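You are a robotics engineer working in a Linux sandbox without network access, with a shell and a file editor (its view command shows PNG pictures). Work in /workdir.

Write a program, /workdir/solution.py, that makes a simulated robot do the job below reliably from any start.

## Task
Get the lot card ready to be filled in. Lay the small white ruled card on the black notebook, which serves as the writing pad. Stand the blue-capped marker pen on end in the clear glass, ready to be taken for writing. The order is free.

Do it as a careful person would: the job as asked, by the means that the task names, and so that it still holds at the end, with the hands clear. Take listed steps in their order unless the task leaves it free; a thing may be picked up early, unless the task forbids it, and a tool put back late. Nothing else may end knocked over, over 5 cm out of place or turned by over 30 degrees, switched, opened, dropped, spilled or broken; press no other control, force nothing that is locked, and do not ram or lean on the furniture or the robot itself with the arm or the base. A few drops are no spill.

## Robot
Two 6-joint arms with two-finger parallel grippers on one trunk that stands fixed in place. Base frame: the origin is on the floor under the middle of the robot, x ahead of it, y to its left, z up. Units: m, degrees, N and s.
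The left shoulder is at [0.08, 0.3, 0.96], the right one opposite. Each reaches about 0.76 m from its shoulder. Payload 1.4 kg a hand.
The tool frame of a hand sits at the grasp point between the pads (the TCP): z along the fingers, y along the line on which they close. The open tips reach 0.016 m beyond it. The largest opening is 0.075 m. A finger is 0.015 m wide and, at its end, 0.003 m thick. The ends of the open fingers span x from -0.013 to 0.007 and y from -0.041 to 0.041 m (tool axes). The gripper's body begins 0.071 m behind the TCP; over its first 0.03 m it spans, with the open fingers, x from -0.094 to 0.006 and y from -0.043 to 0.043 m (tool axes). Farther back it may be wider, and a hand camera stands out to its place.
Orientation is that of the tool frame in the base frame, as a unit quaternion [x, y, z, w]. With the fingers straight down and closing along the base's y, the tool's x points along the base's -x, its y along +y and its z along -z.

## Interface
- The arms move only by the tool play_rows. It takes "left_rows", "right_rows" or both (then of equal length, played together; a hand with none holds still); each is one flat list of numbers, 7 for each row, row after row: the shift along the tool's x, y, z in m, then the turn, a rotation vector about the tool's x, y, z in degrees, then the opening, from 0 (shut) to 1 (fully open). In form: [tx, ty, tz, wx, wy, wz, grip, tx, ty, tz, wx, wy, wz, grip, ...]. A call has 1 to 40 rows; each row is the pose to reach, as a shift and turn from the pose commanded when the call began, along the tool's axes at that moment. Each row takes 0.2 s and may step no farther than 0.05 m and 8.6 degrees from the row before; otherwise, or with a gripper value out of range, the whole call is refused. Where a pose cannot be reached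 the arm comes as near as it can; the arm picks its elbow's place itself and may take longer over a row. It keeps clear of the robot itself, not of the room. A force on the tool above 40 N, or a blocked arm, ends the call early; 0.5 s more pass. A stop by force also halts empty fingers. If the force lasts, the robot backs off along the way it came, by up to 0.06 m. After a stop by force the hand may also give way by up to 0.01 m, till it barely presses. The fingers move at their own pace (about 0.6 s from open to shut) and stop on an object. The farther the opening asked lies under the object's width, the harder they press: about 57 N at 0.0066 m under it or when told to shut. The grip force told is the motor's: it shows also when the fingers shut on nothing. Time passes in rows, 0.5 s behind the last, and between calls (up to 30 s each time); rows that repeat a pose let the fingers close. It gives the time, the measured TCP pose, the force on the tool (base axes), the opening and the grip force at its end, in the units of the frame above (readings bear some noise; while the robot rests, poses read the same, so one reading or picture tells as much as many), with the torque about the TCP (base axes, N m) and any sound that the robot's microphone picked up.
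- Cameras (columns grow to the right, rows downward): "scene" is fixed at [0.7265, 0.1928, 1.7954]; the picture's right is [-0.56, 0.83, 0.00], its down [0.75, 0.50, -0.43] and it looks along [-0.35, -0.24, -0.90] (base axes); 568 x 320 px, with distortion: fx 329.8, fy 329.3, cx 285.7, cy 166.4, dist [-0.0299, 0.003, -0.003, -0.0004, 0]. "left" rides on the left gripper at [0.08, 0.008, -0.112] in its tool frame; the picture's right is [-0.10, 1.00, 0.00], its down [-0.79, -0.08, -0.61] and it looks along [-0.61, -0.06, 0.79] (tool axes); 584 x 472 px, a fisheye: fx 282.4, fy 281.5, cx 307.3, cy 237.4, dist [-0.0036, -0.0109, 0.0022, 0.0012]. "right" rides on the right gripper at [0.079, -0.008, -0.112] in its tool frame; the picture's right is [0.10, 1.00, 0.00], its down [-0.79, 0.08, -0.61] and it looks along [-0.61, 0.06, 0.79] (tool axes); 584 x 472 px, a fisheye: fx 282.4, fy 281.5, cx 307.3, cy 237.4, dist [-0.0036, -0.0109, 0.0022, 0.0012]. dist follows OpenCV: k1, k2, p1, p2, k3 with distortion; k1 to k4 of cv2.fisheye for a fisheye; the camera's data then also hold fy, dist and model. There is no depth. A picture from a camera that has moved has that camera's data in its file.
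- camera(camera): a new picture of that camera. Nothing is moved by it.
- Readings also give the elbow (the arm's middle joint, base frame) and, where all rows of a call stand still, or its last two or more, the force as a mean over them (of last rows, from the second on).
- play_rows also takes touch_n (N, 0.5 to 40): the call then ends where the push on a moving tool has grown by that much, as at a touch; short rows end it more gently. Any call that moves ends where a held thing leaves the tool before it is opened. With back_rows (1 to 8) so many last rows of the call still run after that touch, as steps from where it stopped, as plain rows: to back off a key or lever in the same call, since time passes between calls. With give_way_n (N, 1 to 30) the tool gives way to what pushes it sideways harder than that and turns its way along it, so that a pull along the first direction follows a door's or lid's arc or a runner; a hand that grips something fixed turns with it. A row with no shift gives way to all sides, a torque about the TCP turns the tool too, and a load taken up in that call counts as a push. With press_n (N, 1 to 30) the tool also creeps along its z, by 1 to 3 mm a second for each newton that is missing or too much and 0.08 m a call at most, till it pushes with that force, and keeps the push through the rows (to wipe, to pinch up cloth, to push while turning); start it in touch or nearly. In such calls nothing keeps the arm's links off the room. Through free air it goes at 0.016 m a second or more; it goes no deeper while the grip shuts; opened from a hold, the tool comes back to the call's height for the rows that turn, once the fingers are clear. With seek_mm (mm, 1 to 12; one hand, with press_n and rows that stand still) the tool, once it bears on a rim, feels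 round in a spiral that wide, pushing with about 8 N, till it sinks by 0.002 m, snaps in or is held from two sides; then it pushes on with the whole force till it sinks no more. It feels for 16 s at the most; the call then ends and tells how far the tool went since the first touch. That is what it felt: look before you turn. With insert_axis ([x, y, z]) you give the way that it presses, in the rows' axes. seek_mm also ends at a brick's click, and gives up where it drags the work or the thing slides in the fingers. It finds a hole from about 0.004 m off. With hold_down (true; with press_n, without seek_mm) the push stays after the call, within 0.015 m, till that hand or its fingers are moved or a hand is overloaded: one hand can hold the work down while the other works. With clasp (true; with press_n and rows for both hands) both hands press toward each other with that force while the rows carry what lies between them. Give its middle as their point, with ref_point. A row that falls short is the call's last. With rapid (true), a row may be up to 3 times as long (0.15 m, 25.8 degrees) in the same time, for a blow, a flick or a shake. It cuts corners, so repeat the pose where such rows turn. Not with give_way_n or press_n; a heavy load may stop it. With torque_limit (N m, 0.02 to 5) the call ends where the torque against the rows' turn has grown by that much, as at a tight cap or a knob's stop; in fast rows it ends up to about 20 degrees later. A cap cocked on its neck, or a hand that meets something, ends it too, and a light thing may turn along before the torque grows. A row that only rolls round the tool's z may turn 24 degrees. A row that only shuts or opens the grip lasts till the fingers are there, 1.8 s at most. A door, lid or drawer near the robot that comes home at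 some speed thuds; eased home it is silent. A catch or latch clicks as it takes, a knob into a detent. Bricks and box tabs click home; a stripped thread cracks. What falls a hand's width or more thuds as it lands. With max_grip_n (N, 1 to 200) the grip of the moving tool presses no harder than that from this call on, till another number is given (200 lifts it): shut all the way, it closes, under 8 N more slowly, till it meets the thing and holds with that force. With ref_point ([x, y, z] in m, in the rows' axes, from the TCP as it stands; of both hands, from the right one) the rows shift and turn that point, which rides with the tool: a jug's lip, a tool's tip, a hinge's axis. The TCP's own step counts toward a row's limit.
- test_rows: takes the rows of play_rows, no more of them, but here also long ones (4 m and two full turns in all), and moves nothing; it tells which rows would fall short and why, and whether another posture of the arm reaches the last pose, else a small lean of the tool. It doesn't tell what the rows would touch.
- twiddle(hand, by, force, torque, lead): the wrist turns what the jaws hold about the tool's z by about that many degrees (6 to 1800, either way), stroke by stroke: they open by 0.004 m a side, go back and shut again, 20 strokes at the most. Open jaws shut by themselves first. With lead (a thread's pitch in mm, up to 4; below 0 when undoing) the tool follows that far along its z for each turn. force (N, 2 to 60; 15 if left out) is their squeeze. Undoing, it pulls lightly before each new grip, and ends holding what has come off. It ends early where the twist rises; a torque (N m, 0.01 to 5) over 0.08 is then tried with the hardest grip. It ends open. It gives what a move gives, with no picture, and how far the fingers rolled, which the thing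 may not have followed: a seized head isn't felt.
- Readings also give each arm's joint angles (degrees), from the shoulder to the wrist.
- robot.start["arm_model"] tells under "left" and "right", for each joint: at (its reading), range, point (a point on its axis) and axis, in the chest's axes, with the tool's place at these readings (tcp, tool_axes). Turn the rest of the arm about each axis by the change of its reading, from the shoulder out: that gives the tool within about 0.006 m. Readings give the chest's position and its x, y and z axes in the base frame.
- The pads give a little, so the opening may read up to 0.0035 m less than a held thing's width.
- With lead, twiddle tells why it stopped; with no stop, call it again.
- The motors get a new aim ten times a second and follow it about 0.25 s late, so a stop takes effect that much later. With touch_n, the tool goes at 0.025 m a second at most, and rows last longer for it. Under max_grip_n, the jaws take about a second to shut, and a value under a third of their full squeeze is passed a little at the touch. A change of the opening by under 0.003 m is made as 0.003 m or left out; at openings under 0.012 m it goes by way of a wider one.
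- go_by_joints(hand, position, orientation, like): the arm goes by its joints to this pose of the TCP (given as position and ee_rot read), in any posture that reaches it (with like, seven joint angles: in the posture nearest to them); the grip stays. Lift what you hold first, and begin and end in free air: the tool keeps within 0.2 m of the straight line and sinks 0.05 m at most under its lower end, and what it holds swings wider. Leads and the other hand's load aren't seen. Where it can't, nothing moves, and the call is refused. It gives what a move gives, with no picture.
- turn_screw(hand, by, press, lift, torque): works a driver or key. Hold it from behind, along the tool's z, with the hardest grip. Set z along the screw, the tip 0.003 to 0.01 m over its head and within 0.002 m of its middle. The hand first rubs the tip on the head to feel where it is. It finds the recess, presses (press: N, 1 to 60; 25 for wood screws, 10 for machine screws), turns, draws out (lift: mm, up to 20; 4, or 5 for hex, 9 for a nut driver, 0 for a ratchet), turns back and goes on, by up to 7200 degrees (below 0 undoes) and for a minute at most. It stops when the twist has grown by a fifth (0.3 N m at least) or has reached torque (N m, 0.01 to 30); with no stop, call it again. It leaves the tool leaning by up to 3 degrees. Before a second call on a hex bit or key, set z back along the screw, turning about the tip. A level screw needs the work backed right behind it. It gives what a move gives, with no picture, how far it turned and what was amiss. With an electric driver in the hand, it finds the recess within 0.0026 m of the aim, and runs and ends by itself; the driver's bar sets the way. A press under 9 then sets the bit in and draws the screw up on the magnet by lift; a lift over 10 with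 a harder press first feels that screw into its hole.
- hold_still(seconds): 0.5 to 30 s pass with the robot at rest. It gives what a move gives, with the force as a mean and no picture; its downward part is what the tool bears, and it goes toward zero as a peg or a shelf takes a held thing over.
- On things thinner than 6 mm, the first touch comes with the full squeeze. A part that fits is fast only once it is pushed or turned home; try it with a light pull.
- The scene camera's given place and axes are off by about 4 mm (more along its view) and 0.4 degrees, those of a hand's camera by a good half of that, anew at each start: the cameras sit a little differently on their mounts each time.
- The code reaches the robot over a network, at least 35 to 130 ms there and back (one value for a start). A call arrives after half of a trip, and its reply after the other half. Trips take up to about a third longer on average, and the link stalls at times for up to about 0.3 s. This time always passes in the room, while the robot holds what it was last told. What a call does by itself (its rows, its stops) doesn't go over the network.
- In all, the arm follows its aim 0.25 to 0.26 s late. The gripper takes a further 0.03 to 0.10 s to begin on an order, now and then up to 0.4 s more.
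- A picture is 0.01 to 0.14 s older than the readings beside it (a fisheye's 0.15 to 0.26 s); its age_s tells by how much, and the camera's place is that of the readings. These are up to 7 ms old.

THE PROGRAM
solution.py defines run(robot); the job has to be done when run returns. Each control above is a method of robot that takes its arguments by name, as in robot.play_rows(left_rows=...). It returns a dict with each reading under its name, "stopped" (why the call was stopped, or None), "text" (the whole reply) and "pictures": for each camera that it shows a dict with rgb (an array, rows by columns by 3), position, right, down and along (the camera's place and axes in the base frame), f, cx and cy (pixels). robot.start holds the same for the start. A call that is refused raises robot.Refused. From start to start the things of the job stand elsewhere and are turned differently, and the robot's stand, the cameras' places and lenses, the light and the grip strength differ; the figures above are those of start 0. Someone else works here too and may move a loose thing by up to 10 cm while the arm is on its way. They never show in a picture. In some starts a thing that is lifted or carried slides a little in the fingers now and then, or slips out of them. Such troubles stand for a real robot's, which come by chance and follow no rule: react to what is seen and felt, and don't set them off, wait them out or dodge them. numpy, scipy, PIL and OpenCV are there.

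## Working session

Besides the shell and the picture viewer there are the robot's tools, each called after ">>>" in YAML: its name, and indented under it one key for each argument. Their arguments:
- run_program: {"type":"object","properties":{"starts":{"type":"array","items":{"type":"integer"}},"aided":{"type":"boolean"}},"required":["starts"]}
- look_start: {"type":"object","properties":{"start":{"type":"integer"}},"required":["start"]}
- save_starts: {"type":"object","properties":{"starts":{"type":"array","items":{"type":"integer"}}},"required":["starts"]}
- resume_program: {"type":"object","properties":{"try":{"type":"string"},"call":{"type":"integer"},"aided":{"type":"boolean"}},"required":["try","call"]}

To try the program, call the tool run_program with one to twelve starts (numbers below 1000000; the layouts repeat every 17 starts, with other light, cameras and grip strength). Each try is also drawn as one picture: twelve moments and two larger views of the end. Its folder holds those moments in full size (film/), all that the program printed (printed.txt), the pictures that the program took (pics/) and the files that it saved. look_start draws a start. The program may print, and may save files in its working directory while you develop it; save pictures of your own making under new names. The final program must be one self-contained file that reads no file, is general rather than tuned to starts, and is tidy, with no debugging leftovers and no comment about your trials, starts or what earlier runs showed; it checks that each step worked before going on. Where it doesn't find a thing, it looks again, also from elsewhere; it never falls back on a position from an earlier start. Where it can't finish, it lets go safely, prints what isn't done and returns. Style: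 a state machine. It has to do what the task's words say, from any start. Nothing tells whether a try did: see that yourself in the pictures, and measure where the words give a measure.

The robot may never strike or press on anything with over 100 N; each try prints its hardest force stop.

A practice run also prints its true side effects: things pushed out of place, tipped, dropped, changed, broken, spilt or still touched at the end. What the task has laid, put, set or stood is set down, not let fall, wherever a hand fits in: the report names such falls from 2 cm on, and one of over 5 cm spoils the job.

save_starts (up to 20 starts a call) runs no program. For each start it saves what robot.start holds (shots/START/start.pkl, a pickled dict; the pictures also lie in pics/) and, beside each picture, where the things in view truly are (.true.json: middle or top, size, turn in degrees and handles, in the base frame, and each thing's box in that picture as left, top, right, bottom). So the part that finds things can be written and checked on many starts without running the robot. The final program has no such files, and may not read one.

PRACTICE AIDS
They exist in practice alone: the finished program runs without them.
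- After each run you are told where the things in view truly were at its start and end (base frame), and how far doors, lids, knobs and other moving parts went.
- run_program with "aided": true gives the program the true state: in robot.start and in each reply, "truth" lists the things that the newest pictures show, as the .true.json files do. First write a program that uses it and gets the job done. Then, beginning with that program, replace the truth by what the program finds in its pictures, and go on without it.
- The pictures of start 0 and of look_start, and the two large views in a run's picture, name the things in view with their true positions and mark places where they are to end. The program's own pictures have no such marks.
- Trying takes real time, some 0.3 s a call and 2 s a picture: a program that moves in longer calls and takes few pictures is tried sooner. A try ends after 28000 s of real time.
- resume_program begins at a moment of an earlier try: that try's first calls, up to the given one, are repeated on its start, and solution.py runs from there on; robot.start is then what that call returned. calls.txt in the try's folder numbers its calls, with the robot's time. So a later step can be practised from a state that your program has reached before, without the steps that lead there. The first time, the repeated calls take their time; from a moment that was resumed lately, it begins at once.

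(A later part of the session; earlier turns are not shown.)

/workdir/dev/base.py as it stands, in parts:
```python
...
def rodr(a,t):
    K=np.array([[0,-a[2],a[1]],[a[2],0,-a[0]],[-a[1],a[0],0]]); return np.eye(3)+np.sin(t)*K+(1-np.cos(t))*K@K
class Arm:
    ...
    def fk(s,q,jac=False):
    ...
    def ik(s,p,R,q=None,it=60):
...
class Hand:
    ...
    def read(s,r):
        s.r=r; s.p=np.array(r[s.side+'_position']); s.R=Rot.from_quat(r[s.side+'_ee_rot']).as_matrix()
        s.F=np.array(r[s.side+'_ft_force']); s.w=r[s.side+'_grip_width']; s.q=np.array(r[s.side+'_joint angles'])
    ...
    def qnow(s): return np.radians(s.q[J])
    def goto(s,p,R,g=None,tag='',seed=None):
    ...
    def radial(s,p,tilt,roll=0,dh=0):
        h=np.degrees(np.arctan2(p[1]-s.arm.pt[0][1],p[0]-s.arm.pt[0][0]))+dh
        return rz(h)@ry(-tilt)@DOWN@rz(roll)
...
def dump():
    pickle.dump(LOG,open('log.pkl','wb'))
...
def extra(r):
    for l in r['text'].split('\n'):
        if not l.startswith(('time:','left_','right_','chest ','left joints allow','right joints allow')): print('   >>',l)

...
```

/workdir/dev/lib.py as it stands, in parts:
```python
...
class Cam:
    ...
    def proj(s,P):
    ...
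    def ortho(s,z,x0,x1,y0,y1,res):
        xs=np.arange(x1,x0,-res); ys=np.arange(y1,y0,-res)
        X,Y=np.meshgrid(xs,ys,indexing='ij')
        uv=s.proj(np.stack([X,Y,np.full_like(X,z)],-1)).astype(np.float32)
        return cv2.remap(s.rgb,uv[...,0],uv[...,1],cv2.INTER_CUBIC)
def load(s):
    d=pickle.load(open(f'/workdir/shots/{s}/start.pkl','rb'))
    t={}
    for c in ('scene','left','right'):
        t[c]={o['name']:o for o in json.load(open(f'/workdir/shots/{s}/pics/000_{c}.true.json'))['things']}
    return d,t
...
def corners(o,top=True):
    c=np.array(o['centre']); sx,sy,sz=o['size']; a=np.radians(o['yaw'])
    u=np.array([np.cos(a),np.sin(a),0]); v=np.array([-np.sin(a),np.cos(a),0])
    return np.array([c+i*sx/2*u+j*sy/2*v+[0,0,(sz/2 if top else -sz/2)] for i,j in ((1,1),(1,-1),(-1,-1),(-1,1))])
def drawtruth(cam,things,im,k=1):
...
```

```bash
cd /workdir; cat $(ls -d runs/* | tail -1)/printed.txt | cut -c1-260 | sed 's/ left t//; s/stop False//' | head -22
```

```text
 1.6 goto [0.45 0.2  0.9 ] err mm [ 1.5  1.3 -3.1] rot [0.3 0.9 0.3] F [ 6.4 -1.   0.2] dq [-0.2  1.1 -0.9  0.6  0.1 -0. ]
=== tilt 38 g 0 depth 0.0 dx -0.04 [0.613 0.03  0.783]
 3.7 goto [0.598 0.037 0.83 ] err mm [1.  2.1 3.3] rot [0.1 0.  0.3] F [-10.2   5.9   0.7] dq [-0.2 -0.  -0.7  0.8  0.1 -0. ]
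 5.3 cmd [0.598 0.037 0.795] err mm [2.2 1.2 9.1] rot [-0.1 -0.3  0.2] F [-1.3  0.7  2. ] w 0.0  [([0.613, 0.03, 0.783], -113.0, 0)]
 7.0 cmd [0.578 0.037 0.795] err mm [13.3 -0.9  7.6] rot [-0.7 -2.2  0.2] F [ 9.5 -3.9  0.5] w 0.0  [([0.608, 0.029, 0.783], -113.0, 0)]
 8.2 cmd [0.568 0.037 0.795] err mm [13.6 -0.8  7.4] rot [-0.7 -2.2  0.2] F [ 9.3 -2.4 -0.1] w 0.0  [([0.601, 0.029, 0.783], -113.0, 0)]
 9.4 cmd [0.558 0.037 0.795] err mm [12.2 -1.   7.3] rot [-0.6 -2.1  0.2] F [ 6.6 -2.   1.4] w 0.0  [([0.594, 0.028, 0.783], -113.0, 0)]
 10.4 cmd [0.573 0.037 0.84 ] err mm [ -3.2   1.5 -12.7] rot [0.9 1.2 0.2] F [-2.3  0.9 -1.9] w 0.0  [([0.593, 0.028, 0.783], -113.0, 0)]
=== tilt 38 g 0 depth 0.008 dx -0.04 [0.593 0.028 0.783]
 11.3 goto [0.578 0.035 0.83 ] err mm [-0.6 -1.3  5.6] rot [-0.1 -0.4  0.4] F [-7.9  4.   0. ] dq [ 0.2 -0.7 -0.   0.3  0.5  0.3]
 13.1 cmd [0.578 0.035 0.787] err mm [ 5.5 -3.2 14.7] rot [-0.6 -1.4  0.4] F [-0.3  0.   2.5] w 0.0  [([0.594, 0.028, 0.783], -113.0, 0)]
 14.7 cmd [0.558 0.035 0.787] err mm [18.5 -4.8 14.6] rot [-1.7 -3.8  0.1] F [ 6.7 -2.1  1.8] w 0.0  [([0.591, 0.028, 0.783], -113.0, 0)]
 16.0 cmd [0.548 0.035 0.787] err mm [18.1 -4.2 14.4] rot [-1.5 -3.7  0.3] F [ 6.5 -1.1  0.4] w 0.0  [([0.583, 0.029, 0.783], -113.0, 0)]
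 17.2 cmd [0.538 0.035 0.787] err mm [18.2 -3.7 14.7] rot [-1.5 -3.7  0.3] F [ 7.5 -1.1  1.4] w 0.0  [([0.575, 0.029, 0.783], -113.0, 0)]
 18.2 cmd [0.553 0.035 0.84 ] err mm [ -4.7   3.2 -13.1] rot [1.  1.2 0.2] F [-0.2  0.1 -3.8] w 0.0  [([0.573, 0.03, 0.783], -113.0, 0)]
=== tilt 38 g 0 depth 0.02 dx -0.05 [0.573 0.03  0.783]
 19.1 goto [0.558 0.037 0.83 ] err mm [-2.8  0.6  1.5] rot [0.1 0.  0.3] F [-5.5  2.4  0.1] dq [ 0.2 -0.6  0.6  0.1  0.3  0.2]
 21.1 cmd [0.558 0.037 0.775] err mm [11.2 -6.1 25.6] rot [-1.6 -3.2  0.3] F [-0.8 -0.7  6. ] w 0.0  [([0.58, 0.027, 0.783], -113.0, 0)]
 22.9 cmd [0.533 0.037 0.775] err mm [27.2 -7.5 25.7] rot [-2.9 -6.1  0.2] F [ 5.9 -1.4  3. ] w 0.0  [([0.574, 0.027, 0.783], -113.0, 0)]
 24.2 cmd [0.5205 0.037  0.775 ] err mm [27.4 -7.6 25.7] rot [-2.7 -6.2  0.4] F [ 6.1 -1.4  2.8] w 0.0  [([0.565, 0.028, 0.783], -113.0, 0)]
 25.4 cmd [0.508 0.037 0.775] err mm [28.2 -8.  25.9] rot [-2.9 -6.4  0.5] F [ 7.9 -3.3  1. ] w 0.0  [([0.555, 0.027, 0.783], -113.0, 0)]
 26.4 cmd [0.523 0.037 0.84 ] err mm [ -5.7   3.5 -11.5] rot [0.8 1.  0.3] F [-0.4 -0.1 -2.1] w 0.0  [([0.548, 0.03, 0.783], -113.0, 0)]
```

```bash
cd /workdir; python3 - <<'EOF'
import sys; sys.path.insert(0,'/workdir/dev')
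from lib import *
L=pickle.load(open('runs/004_start0/log.pkl','rb'))
d,t=load(0)
ims=[]
for r in L[2:20]:
    cam=Cam(r['pictures'][r['cam']]); im=cam.rgb[:,:,::-1].copy(); drawtruth(cam,t['scene'],im); ims.append(im[:360])
sel=[ims[i] for i in (0,1,3,4,5,6,9,10,11,12,14,15)]
cv2.imwrite('v/a.png',np.vstack([np.hstack(sel[i*3:i*3+3]) for i in range(4)]))
EOF
```

```text
(no output)
```

View /workdir/v/a.png

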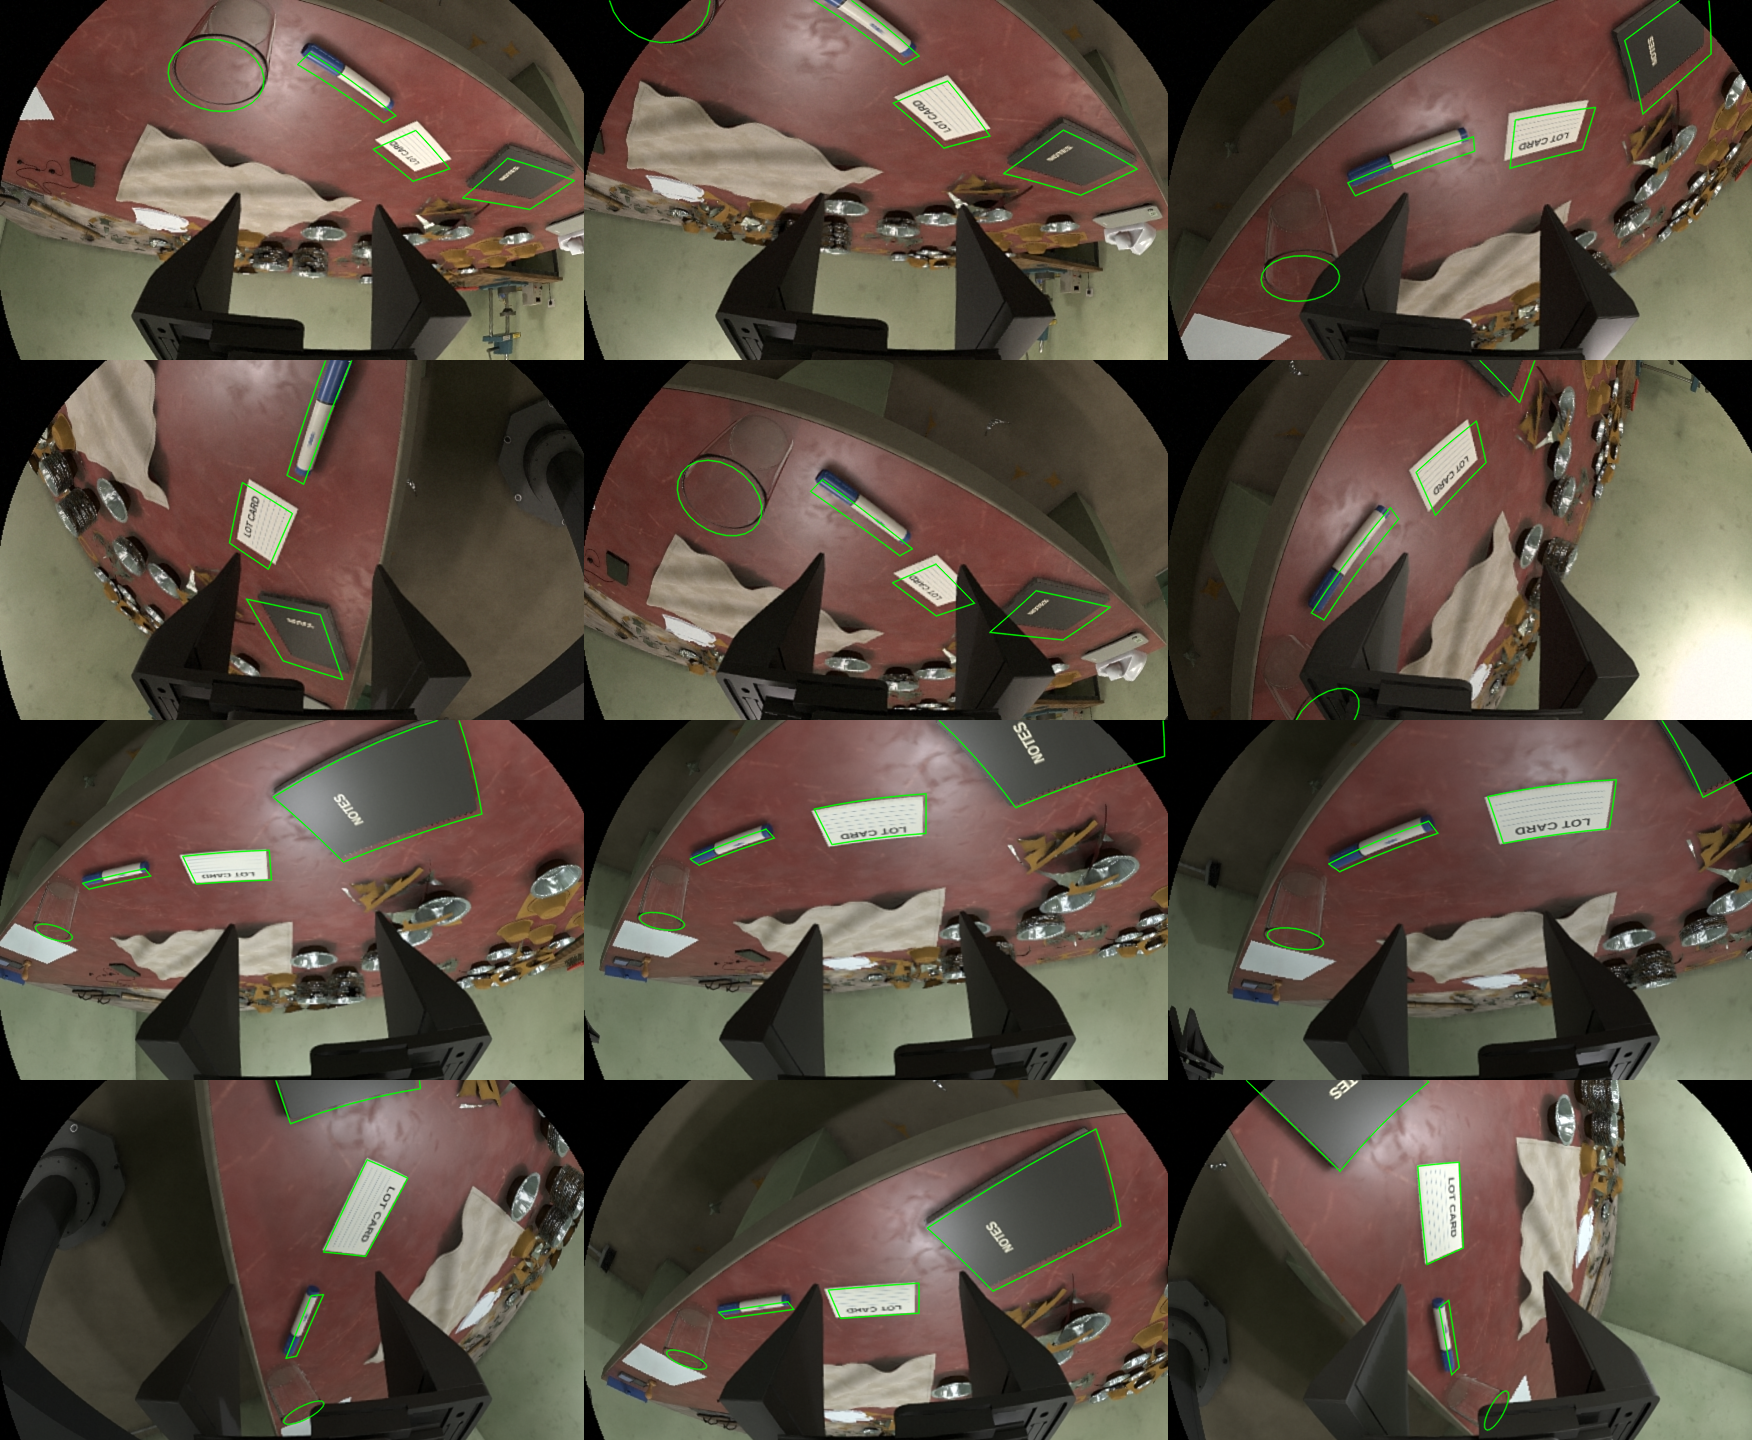

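```bash
cd /workdir; cat > dev/fitpose.py <<'EOF'
import sys; sys.path.insert(0,'/workdir/dev')
from lib import *; from kin import *
from scipy.optimize import least_squares
from scipy.ndimage import map_coordinates, gaussian_filter1d
import copy
np.set_printoptions(precision=2,suppress=True,linewidth=200)
def redness(rgb):
    f=cv2.GaussianBlur(rgb.astype(np.float32),(0,0),.7)+6
    return np.log(f[...,0]/f[...,1])
def white(rgb): return cv2.GaussianBlur(rgb.astype(np.float32),(0,0),.7)[...,1]
def moved(cam,x):
    c=copy.copy(cam); c.p=cam.p+x[:3]; c.R=Rot.from_rotvec(x[3:]).as_matrix()@cam.R; return c
def model(T,edge,campos):
    P=[];N=[];K=[]
    for n,kind,m in (('lot card',0,10),('notebook',1,12)):
        top=corners(T[n]); bot=corners(T[n],False); c=top.mean(0)
        for i in range(4):
            a,b=top[i],top[(i+1)%4]; o=(a+b)/2-c; o/=np.linalg.norm(o)
            if n=='notebook':
                if i==2: continue
                if o@(campos-a)>0: a,b=bot[i],bot[(i+1)%4]
            for t in np.linspace(.1,.9,m): P.append(a+(b-a)*t); N.append(np.cross([0,0,1],o)); K.append((kind,*o))
    for y in np.arange(-.6,.6,.02): P.append([edge,y,.782]); N.append([0,1,0]); K.append((2,-1,0,0))
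    K=np.array(K); return np.array(P),np.array(N,float),K[:,0].astype(int),K[:,1:]
def search(cam,feat,P,Tn,kind,O,W):
    u=cam.proj(P); t=cam.proj(P+Tn*.001)-u; t/=np.linalg.norm(t,axis=1)[:,None]; n=np.stack([-t[:,1],t[:,0]],1)
    n*=np.sign(((cam.proj(P+O*.001)-u)*n).sum(1))[:,None]
    s=np.arange(-W-3,W+3.01,.5); U=u[:,None]+n[:,None]*s[None,:,None]
    ok=(U[...,0].min(1)>2)&(U[...,0].max(1)<581)&(U[...,1].min(1)>2)&(U[...,1].max(1)<469)&(np.hypot(U[...,0]-cam.cx,U[...,1]-cam.cy).max(1)<295)
    ok&=~((U[...,1].max(1)>185)&(np.abs(u[:,0]-305)<190))
    pr=[map_coordinates(f,[U[...,1],U[...,0]],order=1) for f in feat]
    g=np.where((kind==0)[:,None],-gaussian_filter1d(pr[0],2,axis=1,order=1)/100,np.where(kind==1,1,-1)[:,None]*gaussian_filter1d(pr[1],2,axis=1,order=1)/.5)
    g[:,:6]=0; g[:,-6:]=0; k=g.argmax(1); k=np.clip(k,1,len(s)-2); r=np.arange(len(k)); a,b,c=g[r,k-1],g[r,k],g[r,k+1]
    off=s[k]+.25*(a-c)/np.minimum(a-2*b+c,-1e-9); ok&=(b>.04)&(k>6)&(k<len(s)-7)
    return ok,u+n*off[:,None],n
def fit(cam,T,edge):
    feat=[white(cam.rgb),redness(cam.rgb)]; x=np.zeros(6)
    P,Tn,kind,O=model(T,edge,cam.p)
    for W in (22,12,5,3):
        ok,m,n=search(moved(cam,x),feat,P,Tn,kind,O,W)
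        f=lambda x: np.r_[((moved(cam,x).proj(P[ok])-m[ok])*n[ok]).sum(1),x[:3]/.03,x[3:]/.15]
        r=least_squares(f,x,loss='soft_l1',f_scale=max(.5,W/8),x_scale=.01); x=r.x
    return x,(P[ok],m[ok],n[ok],kind[ok]),np.median(np.abs(r.fun))
if __name__=='__main__':
    run,st,edge=sys.argv[1],int(sys.argv[2]),float(sys.argv[3])
    L=pickle.load(open(run+'/log.pkl','rb')); out=[]
    for r in L[1:]:
        if r['cam']=='scene': continue
        T={o['name']:o for o in L[0]['truth']}; T.update({o['name']:o for o in r['truth']})
        cam=Cam(r['pictures'][r['cam']]); x,obs,res=fit(cam,T,edge)
        p=np.array(r['state'][r['cam']+'_position']); R=Rot.from_quat(r['state'][r['cam']+'_ee_rot']).as_matrix()
        dt=cam.p+x[:3]+Rot.from_rotvec(x[3:]).apply(p-cam.p)-p
        print(r['cam'],np.array(r['state'][r['cam']+'_joint angles'])[J].round(0),'tcp',dt*1000,'rot',np.degrees(x[3:]),'tool',np.degrees(R.T@x[3:]),np.bincount(obs[3],minlength=3),'%.2f'%res)
        out.append((r['cam'],r['state'],r['pictures'][r['cam']],obs,x))
    pickle.dump((L[0],out),open(run+'/obs.pkl','wb'))
EOF
python3 - <<'EOF'
import sys; sys.path.insert(0,'/workdir/dev')
from fitpose import *
for s in range(20):
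    d,t=load(s); cam=Cam(d['pictures']['scene']); o=cam.ortho(.782,.35,.6,-.25,.2,.001); r=redness(o)
    g=-gaussian_filter1d(r,2,axis=0,order=1); k=g.argmax(0); x=.6-k*.001
    print(s,np.median(x[:100]).round(4),np.median(x[175:275]).round(4),np.median(x[-100:]).round(4),end=' | ')
EOF
python3 dev/fitpose.py runs/004_start0 0 0.427
```

```text
0 0.441 0.441 0.497 | 1 0.448 0.487 0.449 | 2 0.448 0.447 0.446 | 3 0.44 0.441 0.441 | 4 0.438 0.439 0.578 | 5 0.447 0.447 0.446 | 6 0.435 0.435 0.434 | 7 0.444 0.445 0.445 | 8 0.489 0.489 0.49 | 9 0.445 0.446 0.447 | 10 0.437 0.436 0.436 | 11 0.439 0.439 0.438 | 12 0.501 0.5 0.5 | 13 0.457 0.507 0.458 | 14 0.492 0.492 0.493 | 15 0.448 0.45 0.452 | 16 0.451 0.5195 0.452 | 17 0.445 0.446 0.503 | 18 0.443 0.443 0.443 | 19 0.457 0.455 0.454 | right [14.  6. 98. 41. 90. -0.] tcp [-33.2   -4.81  68.54] rot [-3.64  1.29 -2.86] tool [4.25 2.16 0.57] [40 29 28] 0.69
right [24. 19. 88. 33. 90.  0.] tcp [-7.75 -2.4  73.88] rot [-4.75  6.23 -2.08] tool [2.7  7.63 0.5 ] [37 23 30] 0.56
right [34. 36. 68. 41. 90. -0.] tcp [ 1.16  6.86 59.06] rot [-4.36  7.69 -1.67] tool [0.4  8.81 1.79] [35 12 28] 0.38
right [21. 16. 98. 37. 87. 54.] tcp [-34.83  20.8   10.95] rot [-3.94 -6.07 -2.88] tool [ 0.37 -7.76 -0.58] [30 12 33] 0.14
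right [ 33.  16.  99.  36.  93. -55.] tcp [-25.61  -5.06  39.35] rot [-2.24 -0.81 -1.59] tool [1.18 2.6  0.21] [21  0 11] 0.14
right [23. 17. 92. 51. 90. -0.] tcp [-120.69  -21.84  115.25] rot [-9.06 -9.13 -6.26] tool [13.35 -4.84  1.77] [ 0 13 52] 0.15
right [ 15.   4. 127.  -3.  72.  76.] tcp [-38.67  18.56  12.05] rot [-3.42 -5.52 -2.88] tool [-2.29 -5.88 -3.25] [30 10 30] 0.17
right [ 39.   3. 128.  -4. 108. -76.] tcp [-32.23   2.94  39.58] rot [-3.16 -1.32 -1.72] tool [ 0.35  3.37 -1.8 ] [27  0  8] 0.19
right [14.  6. 98. 41. 90. -0.] tcp [-33.45  -2.66  67.46] rot [-3.54  1.23 -2.59] tool [4.04 2.09 0.32] [40 30 27] 0.68
left [14.  7. 98. 41. 90. -0.] tcp [-12.9    5.23  -8.2 ] rot [ 0.46 -3.79 -0.49] tool [-0.86 -3.55  1.2 ] [35 22 19] 0.40
left [24. 20. 88. 33. 90. -0.] tcp [-42.67 -20.39 -16.05] rot [ 5.56 -9.78  2.87] tool [-8.83 -6.65  3.57] [28  6 33] 0.28
left [34. 36. 67. 41. 90.  0.] tcp [ 1.26 12.83  5.18] rot [-1.58  1.15 -1.51] tool [2.47 0.06 0.1 ] [40  6 16] 0.45
left [ 33.  16.  98.  37.  93. -55.] tcp [-3.27 -3.49 47.13] rot [2.99 5.73 0.77] tool [ 5.39  3.6  -0.67] [31  2 11] 0.10
left [22. 16. 98. 36. 87. 55.] tcp [-26.47  -7.89 -20.36] rot [ 2.91 -7.86  1.76] tool [ 1.7  -8.26  1.5 ] [20  7 26] 0.28
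left [22. 17. 92. 51. 90.  0.] tcp [-153.25  -53.51  140.04] rot [ -5.04 -10.08  -2.53] tool [  1.68 -11.23   2.14] [ 4 22 39] 0.21
left [ 39.   4. 127.  -3. 108. -76.] tcp [ -5.09 -30.78  50.04] rot [8.51 5.26 2.55] tool [7.48 5.97 3.86] [33  9  7] 0.67
left [ 15.   4. 127.  -3.  72.  76.] tcp [-16.12  -4.01  78.58] rot [5.25 8.69 2.36] tool [-10.11  -1.23  -2.21] [30  0 23] 0.17
left [15.  6. 98. 41. 90.  0.] tcp [-13.9    1.92  -7.8 ] rot [ 0.28 -3.6  -0.86] tool [-0.47 -3.41  1.38] [35 23 21] 0.33
left [26. 54. 61. 25. 90.  0.] tcp [ 1.23  1.97 -0.47] rot [0.11 0.48 0.77] tool [-0.41  0.49 -0.66] [40  4  0] 0.06
left [26. 60. 64. 13. 90.  0.] tcp [0.77 0.26 1.67] rot [-0.35 -0.25  0.3 ] tool [-0.05 -0.37 -0.37] [12  0  0] 0.03
left [30. 46. 94. -6. 94.  3.] tcp [0.3  0.97 0.75] rot [ 0.11 -0.25  0.28] tool [-0.35 -0.18 -0.04] [0 5 0] 0.03
```

```bash
cd /workdir; python3 dev/fitpose.py runs/004_start0 0 0.443;  python3 dev/fitpose.py runs/004_start0 0 0.447 | head -4
```

```text
right [14.  6. 98. 41. 90. -0.] tcp [-4.38 -3.    5.09] rot [ 0.97 -2.23 -0.64] tool [ 0.05 -2.41  0.74] [40 36 27] 0.26
right [24. 19. 88. 33. 90.  0.] tcp [-6.85 -3.51  3.77] rot [ 1.19 -1.97 -0.6 ] tool [ 0.17 -2.29  0.63] [40 36 31] 0.23
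right [34. 36. 68. 41. 90. -0.] tcp [-6.12 -1.26  5.  ] rot [ 0.74 -1.9  -0.82] tool [ 0.85 -1.99  0.4 ] [40 26 28] 0.19
right [21. 16. 98. 37. 87. 54.] tcp [-5.94  3.19  7.38] rot [-0.11 -2.45 -0.93] tool [-1.07 -2.39  0.2 ] [40 16 31] 0.14
right [ 33.  16.  99.  36.  93. -55.] tcp [-3.27 -3.14 13.99] rot [ 0.85 -0.18 -1.07] tool [ 0.45 -0.33  1.26] [26  0 10] 0.14
right [23. 17. 92. 51. 90. -0.] tcp [ 13.06  -4.   -20.73] rot [ 3.54 -1.37  0.97] tool [-2.89 -2.65  0.04] [ 0 14 42] 0.13
right [ 15.   4. 127.  -3.  72.  76.] tcp [-8.13 -0.12  7.65] rot [ 0.38 -2.03 -0.84] tool [-1.84 -1.23 -0.26] [40  9 27] 0.12
right [ 39.   3. 128.  -4. 108. -76.] tcp [-7.05 -3.61 14.53] rot [ 1.   -0.42 -0.54] tool [ 0.7  -0.05  0.99] [30  0  7] 0.12
right [14.  6. 98. 41. 90. -0.] tcp [-5.07 -0.71  5.42] rot [ 0.88 -2.28 -0.4 ] tool [ 0.01 -2.43  0.5 ] [40 36 26] 0.27
left [14.  7. 98. 41. 90. -0.] tcp [-1.77 -0.59  2.16] rot [ 0.57 -0.27  1.  ] tool [-1.08 -0.13 -0.48] [40 24 33] 0.17
left [24. 20. 88. 33. 90. -0.] tcp [-2.17 -0.38  0.81] rot [0.98 0.11 0.91] tool [-1.24  0.5  -0.16] [40  6 32] 0.13
left [34. 36. 67. 41. 90.  0.] tcp [-0.51  3.42 -0.14] rot [-0.17 -0.27  0.54] tool [-0.33 -0.32 -0.43] [40  6 30] 0.12
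left [ 33.  16.  98.  37.  93. -55.] tcp [-1.78 -6.03  2.3 ] rot [ 0.71 -0.07  0.91] tool [-0.29  1.02 -0.47] [40  3  9] 0.16
left [22. 16. 98. 36. 87. 55.] tcp [-0.78 -0.47 -0.06] rot [ 0.85 -0.08  0.59] tool [-0.77 -0.68 -0.12] [27 15 28] 0.10
left [22. 17. 92. 51. 90.  0.] tcp [ 15.67   7.96 -18.51] rot [1.84 1.65 1.57] tool [-1.56  2.21 -1.11] [ 0 19 44] 0.19
left [ 39.   4. 127.  -3. 108. -76.] tcp [-1.36 -4.2   1.13] rot [ 0.12 -0.09  1.01] tool [-0.05  0.9  -0.48] [38  7  7] 0.11
left [ 15.   4. 127.  -3.  72.  76.] tcp [ 0.1   0.09 -1.41] rot [0.48 0.48 0.5 ] tool [-0.68 -0.45 -0.21] [30  9 27] 0.10
left [15.  6. 98. 41. 90.  0.] tcp [-2.83 -3.74  2.16] rot [ 0.35 -0.22  0.6 ] tool [-0.66 -0.13 -0.27] [40 23 34] 0.17
left [26. 54. 61. 25. 90.  0.] tcp [ 1.23  1.97 -0.47] rot [0.11 0.48 0.77] tool [-0.41  0.49 -0.66] [40  4  0] 0.06
left [26. 60. 64. 13. 90.  0.] tcp [0.77 0.26 1.67] rot [-0.35 -0.25  0.3 ] tool [-0.05 -0.37 -0.37] [12  0  0] 0.03
left [30. 46. 94. -6. 94.  3.] tcp [ 0.06 -2.81  8.7 ] rot [-1.46 -0.47  0.33] tool [ 0.51 -1.05 -1.04] [ 0  4 13] 0.07
right [14.  6. 98. 41. 90. -0.] tcp [ 3.39 -0.32 -3.1 ] rot [ 1.6  -2.28 -0.28] tool [-0.65 -2.61  0.77] [40 36 27] 0.29
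right [24. 19. 88. 33. 90.  0.] tcp [-1.92 -1.9  -3.13] rot [ 1.89 -2.16 -0.46] tool [-0.35 -2.75  0.88] [40 36 31] 0.26
right [34. 36. 68. 41. 90. -0.] tcp [-3.16 -2.93 -2.78] rot [ 2.03 -2.79 -0.57] tool [ 0.24 -3.45  0.52] [40 26 29] 0.34
right [21. 16. 98. 37. 87. 54.] tcp [ 1.69 -0.23  2.05] rot [ 1.04 -2.   -0.34] tool [-1.86 -1.27  0.29] [40 15 30] 0.25
```

```bash
cd /workdir; cat > dev/ba.py <<'EOF'
import sys; sys.path.insert(0,'/workdir/dev')
from fitpose import *
start,obs=pickle.load(open(sys.argv[1]+'/obs.pkl','rb'))
T={o['name']:o for o in start['truth']}
arms={s:Arm(start,s) for s in ('left','right')}
use=[o for o in obs if (o[3][3]==0).sum()>20][:int(sys.argv[2])]
c0=np.array(T['lot card']['centre']); n0=np.array(T['notebook']['centre'])
def tool(st,side): return np.array(st[side+'_position']),Rot.from_quat(st[side+'_ee_rot']).as_matrix(),np.radians(np.array(st[side+'_joint angles'])[J])
def run(mode):
    npic=len(use)
    def unpack(x): return x[:12].reshape(2,6),x[12:24].reshape(2,6),x[24:38],x[38:].reshape(-1,6)
    def res(x,rep=False):
        dq,he,s,pp=unpack(x); out=[]
        for i,(side,st,pic,(P,m,n,kind),_) in enumerate(use):
            a=int(side=='right'); p,R,q=tool(st,side); cam=Cam(pic)
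            d=dq[a]+(pp[i] if len(pp) else 0)
            p0,R0=arms[side].fk(q); p1,R1=arms[side].fk(q+d); dR=R1@R0.T
            cam.p=p+(p1-p0)+dR@(cam.p-p+R@he[a,:3]); cam.R=dR@R@Rot.from_rotvec(he[a,3:]).as_matrix()@R.T@cam.R
            Q=P.copy()
            for k,c,v in ((0,c0,s[0:3]),(1,n0,s[3:6])):
                w=kind==k; Q[w]=(P[w]-c)*(1+(s[8+k] if k else 0))@rodr([0,0,1],v[2]).T+c+[v[0],v[1],0]
            Q[kind==2,0]+=s[6]+s[7]*Q[kind==2,1]; Q[:,2]+=s[10]
            e=((cam.proj(Q)-m)*n).sum(1)+s[11:14][kind]
            if rep: print(side,np.degrees(q).round(0),'rms %.2f'%np.sqrt(np.mean(np.clip(e,-3,3)**2)),'tcp',(p1-p0)*1000,'rot',Rot.from_matrix(dR).as_rotvec(degrees=True),np.degrees(pp[i]) if len(pp) else '')
            out.append(e/.5)
        return np.concatenate(out+[dq.ravel()/.04,(he/[.002,.002,.002,.004,.004,.004]).ravel(),s/[.0005,.0005,.005,.001,.001,.01,.01,.002,.01,.01,.0005,1,1,1],pp.ravel()/.003])
    r=least_squares(res,np.zeros(38+(6*npic if mode else 0)),loss='soft_l1',x_scale='jac',max_nfev=25)
    dq,he,s,pp=unpack(r.x); res(r.x,True); print('dq',np.degrees(dq)); print('he',he[:,:3]*1000,np.degrees(he[:,3:])); print('s',s*1000)
run(0); run(1)
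EOF
python3 dev/ba.py runs/004_start0 17
```

```text
right [14.  6. 98. 41. 90. -0.] rms 0.54 tcp [ 8.82  4.42 -4.63] rot [ 0.92 -0.83 -0.19] 
right [24. 19. 88. 33. 90.  0.] rms 0.73 tcp [ 7.15  5.62 -5.5 ] rot [ 1.07 -0.66 -0.13] 
right [34. 36. 68. 41. 90. -0.] rms 0.39 tcp [ 5.85  6.64 -7.28] rot [ 1.15 -0.47 -0.18] 
right [21. 16. 98. 37. 87. 54.] rms 0.50 tcp [ 7.25  4.89 -5.1 ] rot [ 0.98 -0.7  -0.25] 
right [ 33.  16.  99.  36.  93. -55.] rms 0.98 tcp [ 5.93  6.11 -5.97] rot [ 1.13 -0.54 -0.25] 
right [ 15.   4. 127.  -3.  72.  76.] rms 0.43 tcp [ 4.64  2.94 -1.71] rot [ 0.91 -0.64  0.05] 
right [ 39.   3. 128.  -4. 108. -76.] rms 0.61 tcp [ 3.64  5.06 -3.16] rot [ 1.32 -0.5   0.06] 
right [14.  6. 98. 41. 90. -0.] rms 0.50 tcp [ 8.82  4.42 -4.53] rot [ 0.93 -0.84 -0.18] 
left [14.  7. 98. 41. 90. -0.] rms 1.19 tcp [ 3.54  3.96 -6.4 ] rot [-0.09  1.27  0.91] 
left [24. 20. 88. 33. 90. -0.] rms 1.52 tcp [ 4.28  4.43 -8.43] rot [0.13 1.27 0.88] 
left [34. 36. 67. 41. 90.  0.] rms 0.57 tcp [ 4.58  4.78 -9.98] rot [0.35 1.23 0.91] 
left [ 33.  16.  98.  37.  93. -55.] rms 1.00 tcp [ 3.7   3.91 -7.74] rot [0.33 1.22 0.95] 
left [22. 16. 98. 36. 87. 55.] rms 0.35 tcp [ 4.13  4.05 -7.16] rot [0.09 1.28 0.95] 
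left [ 39.   4. 127.  -3. 108. -76.] rms 0.34 tcp [ 4.61  3.18 -7.59] rot [0.4  1.12 0.78] 
left [ 15.   4. 127.  -3.  72.  76.] rms 0.39 tcp [ 5.03  4.2  -6.65] rot [-0.05  1.36  0.78] 
left [15.  6. 98. 41. 90.  0.] rms 1.36 tcp [ 3.62  3.9  -6.37] rot [-0.08  1.27  0.91] 
left [26. 54. 61. 25. 90.  0.] rms 0.49 tcp [  2.32   7.2  -11.86] rot [0.17 1.27 0.88] 
dq [[-0.81  1.6  -0.82  0.44 -0.27  0.3 ]
 [ 0.06  1.25  0.06 -2.35 -0.42  0.6 ]]
he [[-1.99 -0.31 -2.89]
 [ 2.75  0.87 -7.72]] [[-0.5  -0.    0.11]
 [ 0.12 -0.17 -0.06]]
s [   1.25    6.01    4.4     2.41    8.31    1.08   -0.24   -8.08    0.     13.5    -8.54 -163.08 -748.18  447.32]
right [14.  6. 98. 41. 90. -0.] rms 0.14 tcp [ 0.52 -0.08  3.18] rot [ 0.64 -1.72 -0.92] [-0.13  0.03 -0.1  -0.08 -0.05  0.07]
right [24. 19. 88. 33. 90.  0.] rms 0.15 tcp [-1.16 -0.88  2.99] rot [ 0.77 -1.15 -0.87] [-0.14  0.02  0.2   0.09 -0.04  0.  ]
right [34. 36. 68. 41. 90. -0.] rms 0.21 tcp [-0.25 -0.26  3.17] rot [ 0.77 -1.   -0.9 ] [-0.09  0.09  0.31  0.02  0.06  0.02]
right [21. 16. 98. 37. 87. 54.] rms 0.17 tcp [-0.29  0.98  3.54] rot [ 0.47 -1.61 -0.57] [ 0.14 -0.01  0.01 -0.02  0.13 -0.14]
right [ 33.  16.  99.  36.  93. -55.] rms 0.13 tcp [-1.6  -0.59  4.07] rot [ 1.09 -1.33 -1.04] [-0.02 -0.15  0.05  0.13 -0.01  0.29]
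right [ 15.   4. 127.  -3.  72.  76.] rms 0.18 tcp [-2.44  0.07  5.13] rot [ 0.7  -1.46 -0.46] [ 0.03 -0.01 -0.08 -0.03 -0.09 -0.17]
right [ 39.   3. 128.  -4. 108. -76.] rms 0.25 tcp [-2.97 -1.46  5.35] rot [ 1.57 -1.41 -0.58] [ 0.07 -0.04 -0.11 -0.01  0.02 -0.05]
right [14.  6. 98. 41. 90. -0.] rms 0.15 tcp [0.09 1.71 3.28] rot [ 0.62 -1.76 -0.65] [ 0.15  0.03 -0.1  -0.1  -0.    0.05]
left [14.  7. 98. 41. 90. -0.] rms 0.14 tcp [1.3  1.07 0.23] rot [0.11 0.38 0.69] [-0.11  0.02 -0.04 -0.08  0.06  0.01]
left [24. 20. 88. 33. 90. -0.] rms 0.12 tcp [-0.1   1.9  -1.53] rot [0.29 0.72 0.71] [-0.13 -0.07  0.15  0.21  0.07  0.01]
left [34. 36. 67. 41. 90.  0.] rms 0.16 tcp [ 0.93  1.5  -1.4 ] rot [0.29 0.43 0.71] [-0.13 -0.    0.04 -0.01  0.06  0.02]
left [ 33.  16.  98.  37.  93. -55.] rms 0.17 tcp [ 0.22 -1.41  0.18] rot [0.12 0.31 0.43] [ 0.19 -0.01 -0.07 -0.06 -0.04  0.12]
left [22. 16. 98. 36. 87. 55.] rms 0.18 tcp [ 0.83 -0.1  -0.56] rot [0.29 0.45 0.3 ] [ 0.05  0.01  0.    0.01 -0.02 -0.2 ]
left [ 39.   4. 127.  -3. 108. -76.] rms 0.16 tcp [ 1.18 -0.15  0.73] rot [-0.01  0.25  0.53] [ 0.01 -0.19 -0.    0.04  0.04  0.03]
left [ 15.   4. 127.  -3.  72.  76.] rms 0.17 tcp [ 1.99 -0.86 -1.51] rot [0.11 0.72 0.28] [ 0.12  0.15 -0.04  0.02 -0.01 -0.13]
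left [15.  6. 98. 41. 90.  0.] rms 0.15 tcp [ 0.37 -1.84  0.32] rot [-0.14  0.46  0.27] [ 0.2  -0.   -0.03 -0.05 -0.23  0.08]
left [26. 54. 61. 25. 90.  0.] rms 0.10 tcp [ 0.54  1.78 -2.53] rot [0.18 0.52 0.66] [-0.14  0.06  0.01 -0.02  0.   -0.01]
dq [[ 0.01  0.53 -0.79  0.75  0.28  0.46]
 [ 0.17 -1.47  1.71 -1.92  0.45  0.83]]
he [[-1.72 -0.03 -1.34]
 [ 1.02  0.35 -4.58]] [[-0.16 -0.05 -0.01]
 [-0.1  -0.18 -0.  ]]
s [   0.14    0.07   -2.63    1.47    0.26    0.4    -3.01   -0.71    0.      2.31    0.05   33.43 -852.52 -190.77]
```

```bash
cd /workdir; mkdir -p src; cat > src/10_geometry.py <<'EOF'
# ---------------------------------------------------------------- geometry

UP = np.array([0.0, 0.0, 1.0])
DOWN = np.diag([-1.0, 1.0, -1.0])       # tool frame with the fingers straight down


def rot(axis, angle):
    """Rotation matrices about the base axis 0, 1 or 2; the angle may be an array."""
    angle = np.asarray(angle, float)
    i, j = (axis + 1) % 3, (axis + 2) % 3
    m = np.zeros(angle.shape + (3, 3))
    m[..., axis, axis] = 1
    m[..., i, i] = m[..., j, j] = np.cos(angle)
    m[..., j, i] = np.sin(angle)
    m[..., i, j] = -np.sin(angle)
    return m


def turn(m, v):
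    return np.einsum("...ij,...j->...i", m, v)


def unit(v):
    return v / np.linalg.norm(v, axis=-1, keepdims=True)


def along(angle):
    """Level unit vectors with the given heading."""
    return np.stack([np.cos(angle), np.sin(angle), np.zeros_like(angle)], -1)


def heading_of(v):
    return np.arctan2(v[..., 1], v[..., 0])


def wrap(angle, period=2 * np.pi):
    return (angle + period / 2) % period - period / 2


def aim(heading, tilt, roll=0.0):
    """Tool frame that leans from straight down towards a heading, rolled about its fingers."""
    return rot(2, heading) @ rot(1, -np.asarray(tilt)) @ DOWN @ rot(2, roll)


def grid(*axes):
    """All combinations of the given values, as one flat array for each axis."""
    return [a.ravel() for a in np.meshgrid(*axes, indexing="ij")]


def degrees(start, stop, step):
    return np.radians(np.arange(start, stop + step / 2, step))


class Kinematics:
    """Closed-form kinematics of one arm: a turn, three pitches, a yaw and a roll."""

    JOINTS = [0, 1, 3, 4, 5, 6]

    def __init__(self, start, side):
        model = start["arm_model"][side]
        at, self.range = (np.radians(model[k])[self.JOINTS] for k in ("at", "range"))
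        point, axis = (np.array(model[k])[self.JOINTS] for k in ("point", "axis"))
        self.base = point[0] + start["chest position"]
        self.sign = np.sign([axis[0, 2], axis[4, 0], axis[5, 2]])
        back = rot(2, -self.sign[0] * at[0])
        local = (point - point[0]) @ back.T
        self.shoulder = local[1]
        self.upper = rot(1, -at[1]) @ (local[2] - local[1])
        self.fore = rot(1, -at[1] - at[2]) @ (local[3] - local[2])
        link = rot(1, at[1:4].sum()) @ UP
        self.link = (local[4] - local[3]) @ link
        wrist = point[0] + back.T @ (local[3] + self.link * link)
        self.reach = np.array(model["tool_axes"]) @ (model["tcp"] - wrist)

    def chain(self, q):
        """Places of elbow, pitch joint, wrist and TCP, and the tool frame."""
        swing = rot(2, self.sign[0] * q[..., 0])
        pitch = np.cumsum(q[..., 1:4], -1)
        elbow = self.base + turn(swing, self.shoulder + rot(1, pitch[..., 0]) @ self.upper)
        knuckle = elbow + turn(swing, rot(1, pitch[..., 1]) @ self.fore)
        wrist = knuckle + turn(swing, rot(1, pitch[..., 2]) @ UP) * self.link
        frame = (swing @ rot(1, pitch[..., 2] - np.pi) @ rot(0, self.sign[1] * (q[..., 4] - np.pi / 2))
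                 @ rot(2, self.sign[2] * q[..., 5]) @ DOWN)
        return elbow, knuckle, wrist, wrist + frame @ self.reach, frame

    def pose(self, q):
        return self.chain(q)[3:]

    def joints(self, p, frame):
        """Joint angles with the elbow up; NaN where the arm is too short."""
        wrist = p - frame @ self.reach - self.base
        back = rot(2, -heading_of(wrist))
        local = back @ frame
        pitch = np.arctan2(local[..., 0, 2], local[..., 2, 2]) % (2 * np.pi)
        yaw = np.arcsin(np.clip(local[..., 1, 2], -1, 1))
        rest = rot(0, -yaw) @ rot(1, np.pi - pitch) @ local @ DOWN
        span = turn(back, wrist) - self.shoulder - self.link * (rot(1, pitch) @ UP)
        a, b = np.linalg.norm(self.upper), np.linalg.norm(self.fore)
        cosine = (span[..., 0] ** 2 + span[..., 2] ** 2 - a * a - b * b) / (2 * a * b)
        bend = np.arccos(np.where(np.abs(cosine) < 1, cosine, np.nan))
        lean_upper, lean_fore = (np.arctan2(v[0], v[2]) for v in (self.upper, self.fore))
        q2 = (np.arctan2(span[..., 0], span[..., 2]) - lean_upper
              - np.arctan2(b * np.sin(bend), a + b * np.cos(bend)))
        q3 = bend + lean_upper - lean_fore
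        return np.stack(np.broadcast_arrays(
            self.sign[0] * heading_of(wrist), q2, q3, pitch - q2 - q3, np.pi / 2 + self.sign[1] * yaw,
            self.sign[2] * np.arctan2(rest[..., 1, 0], rest[..., 0, 0])), -1)

    def margin(self, q):
        """Degrees left to the nearest joint limit; far below zero out of reach."""
        left = np.minimum(q - self.range[:, 0], self.range[:, 1] - q).min(-1)
        return np.nan_to_num(np.degrees(left), nan=-180.0)
EOF
cat > dev/feas.py <<'EOF'
import sys; sys.path.insert(0,'/workdir/dev')
from lib import *
exec(open('/workdir/src/10_geometry.py').read())
np.set_printoptions(precision=2,suppress=True,linewidth=200)
L=pickle.load(open('runs/004_start0/log.pkl','rb'))
K={s:Kinematics(L[0],s) for s in ('left','right')}
print(K['left'].reach,K['left'].link,K['left'].upper*1000,K['left'].fore*1000)
w=[]
for r in L[2:]:
    if r['cam']=='scene': continue
    s=r['cam']; st=r['state']; q=np.radians(st[s+'_joint angles'])[Kinematics.JOINTS]; p,R=K[s].pose(q)
    pm=np.array(st[s+'_position']); Rm=Rot.from_quat(st[s+'_ee_rot']).as_matrix()
    w.append(np.r_[(p-pm)*1000,Rot.from_matrix(R@Rm.T).as_rotvec(degrees=True),np.degrees(K[s].joints(p,R)-q)])
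print(np.abs(w).max(0))
k=K['right']
BODY=np.array([[x,y,z,0] for x in (-.094,.006) for y in (-.05,.05) for z in (-.065,-.101)]+[[.08,0,-.112,.025],[-.044,0,-.166,.04],[-.044,0,-.13,.035]])
def clear(p,R): return ((p[:,None]+np.einsum('nij,kj->nki',R,BODY[:,:3]))[...,2]-BODY[:,3]).min(1)-.782
als=degrees(40,130,10)
print('place: best margin by alpha',np.degrees(als))
for s in range(17):
    d,t=load(s); g=np.array(t['scene']['tumbler']['centre']); m=t['scene']['marker pen']
    o=[];okp={}
    for sg in (1,-1):
        row=[]
        for al in als:
            h,lean,ld=grid(degrees(-180,175,5),np.radians([0,7,14]),degrees(0,315,45))
            R=aim(h,al) if sg>0 else aim(h,al,np.pi)
            R=rot(2,ld)@rot(1,lean)@rot(2,-ld)@R
            dn=R@np.array([sg*np.sin(al),0,np.cos(al)]); p=np.r_[g[:2],.795]-dn*.115
            mg=np.minimum(k.margin(k.joints(p,R)),k.margin(k.joints(p-dn*.1,R))); mg[clear(p,R)<.015]=-180
            okp[sg,al]=mg.max(); row.append('%3d'%mg.max() if mg.max()>0 else '  .')
        o.append(' '.join(row))
    res=[]
    for end in (0,np.pi):
        best=None
        for sg in (1,-1):
            for al in als:
                if okp[sg,al]<6: continue
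                be=degrees(-35,35,5); yaw=np.radians(m['yaw'])+end
                R=rot(2,yaw)@rot(0,be)@aim(0,np.pi/2-al,np.pi if sg>0 else 0)
                p=np.array(m['centre'])-along(yaw)*.045-R[:,:,2]*.005
                mg=np.minimum(k.margin(k.joints(p,R)),k.margin(k.joints(p+[0,0,.04],R))); mg[clear(p,R)<.008]=-180
                for b,x in zip(be,mg):
                    if x>5 and (best is None or abs(b)<best[0]): best=(abs(b),sg,round(np.degrees(al)),round(np.degrees(b)))
        res.append(best and best[1:])
    print(s,'r %.2f'%np.hypot(*(g-k.base)[:2]),' | '.join(o),'  marker r %.2f'%np.hypot(*(m['centre']-k.base)[:2]),res)
EOF
python3 dev/feas.py
```

```text
[0.04 0.   0.17] 0.07404832541112377 [ -0.     0.03 263.95] [-60.09  -0.04 245.02]
[0.39 0.56 0.67 0.12 0.15 0.12 0.01 0.   0.   0.   0.   0.  ]
place: best margin by alpha [ 40.  50.  60.  70.  80.  90. 100. 110. 120. 130.]
0 r 0.42  54  57  59  53  44  39  22   .   .   . |  30  33  33  28  21  11   .   .   .   .   marker r 0.49 [(1, 100, 0), (1, 60, 0)]
1 r 0.60  68  76  77  73  66  57  41   .   .   . |  18  20  20  17  11   .   .   .   .   .   marker r 0.47 [(1, 100, 0), (1, 60, 0)]
2 r 0.50  64  67  68  70  61  48  30   .   .   . |  28  30  26  25  20  11   .   .   .   .   marker r 0.51 [(-1, 50, 0), (1, 100, -10)]
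3 r 0.51  64  67  68  70  62  47  29   .   .   . |  27  28  30  26  20  11   1   .   .   .   marker r 0.59 [(1, 100, 15), (1, 100, -15)]
4 r 0.46  60  62  63  60  53  44  26   .   .   . |  31  32  31  27  21  11   2   .   .   .   marker r 0.55 [(1, 100, 15), (1, 60, 0)]
5 r 0.57  72  75  77  73  70  52  36   .   .   . |  22  24  24  23  15  11   .   .   .   .   marker r 0.49 [(1, 100, -20), (-1, 50, 0)]
6 r 0.54  68  71  72  75  66  50  34   .   .   . |  25  25  26  24  20  11   .   .   .   .   marker r 0.48 [(1, 100, 0), (-1, 50, 0)]
7 r 0.51  65  66  68  71  62  47  30   .   .   . |  28  30  26  25  20  11   .   .   .   .   marker r 0.55 [(1, 60, 0), (1, 100, -20)]
8 r 0.48  62  64  66  65  57  44  27   .   .   . |  30  30  29  25  21  11   .   .   .   .   marker r 0.56 [(-1, 50, 0), None]
9 r 0.43  55  58  60  54  47  38  22   .   .   . |  30  32  33  27  21  11   0   .   .   .   marker r 0.54 [(-1, 90, -5), (1, 60, 0)]
10 r 0.56  72  74  76  74  68  51  35   .   .   . |  24  25  24  24  17  11   .   .   .   .   marker r 0.47 [(1, 100, 0), (1, 60, 0)]
11 r 0.44  57  59  60  57  49  41  25   .   .   . |  32  32  29  25  21  12   1   .   .   .   marker r 0.60 [(-1, 50, 0), None]
12 r 0.63  67  77  75  71  64  60  43   .   .   . |  14  17  15  11   5   .   .   .   .   .   marker r 0.58 [None, (-1, 50, 0)]
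13 r 0.53  66  68  71  72  64  47  31   .   .   . |  27  27  27  24  21  11   .   .   .   .   marker r 0.51 [(-1, 50, 0), (1, 100, -10)]
14 r 0.57  72  75  76  74  70  53  36   .   .   . |  22  23  26  22  17  10   .   .   .   .   marker r 0.51 [(1, 60, 0), (-1, 90, 0)]
15 r 0.54  68  70  71  74  65  49  34   .   .   . |  27  28  25  23  19  11   .   .   .   .   marker r 0.49 [(1, 100, -5), (-1, 50, 0)]
16 r 0.54  69  71  72  75  66  50  34   .   .   . |  25  26  25  22  19  10   .   .   .   .   marker r 0.51 [(1, 90, 0), (1, 100, 0)]
```

```bash
cd /workdir; cat > dev/e2.py <<'EOF'
def run(robot):
    for side,sg in (('left',1),('right',-1)):
        h=Hand(robot,side)
        def jm(q1,n,tag):
            q0,_=h.arm.ik(h.cp,h.cR,h.qnow())
            P=[h.arm.fk(q0+(q1-q0)*i/n) for i in range(1,n+1)]
            rows=[float(v) for a,b in P for v in (*(h.cR.T@(a-h.cp)),*Rot.from_matrix(h.cR.T@b).as_rotvec(degrees=True),h.g)]
            r=robot.play_rows(**{side+'_rows':rows}); h.read(r); h.cp,h.cR=P[-1]; extra(r)
            print(side,tag,'lag',(np.degrees(q1)-h.q[J]).round(2))
        for p,tl,ro in (([.42,.25,.95],20,0),([.58,.1,.93],40,0),([.45,.1,.93],70,90*sg)):
            p=np.array(p)*[1,sg,1]; R=h.radial(p,tl,ro); h.goto(p,R)
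            q,_=h.arm.ik(p,R,h.qnow()); s=np.radians([1,1,-1,1,1,1]); print(np.degrees(q).round())
            jm(q+3*s,8,'+'); jm(q+3.5*s,1,'+.5');jm(q+3.7*s,1,'+.2'); jm(q+1*s,2,'- fast'); jm(q-3*s,8,'-'); jm(q-3*s,5,'wait'); jm(q,1,'+ fast')
        p=[.32,.5*sg,.98]; h.goto(p,h.radial(p,15))
EOF
cat dev/base.py dev/e2.py > solution.py
```

```text
(no output)
```

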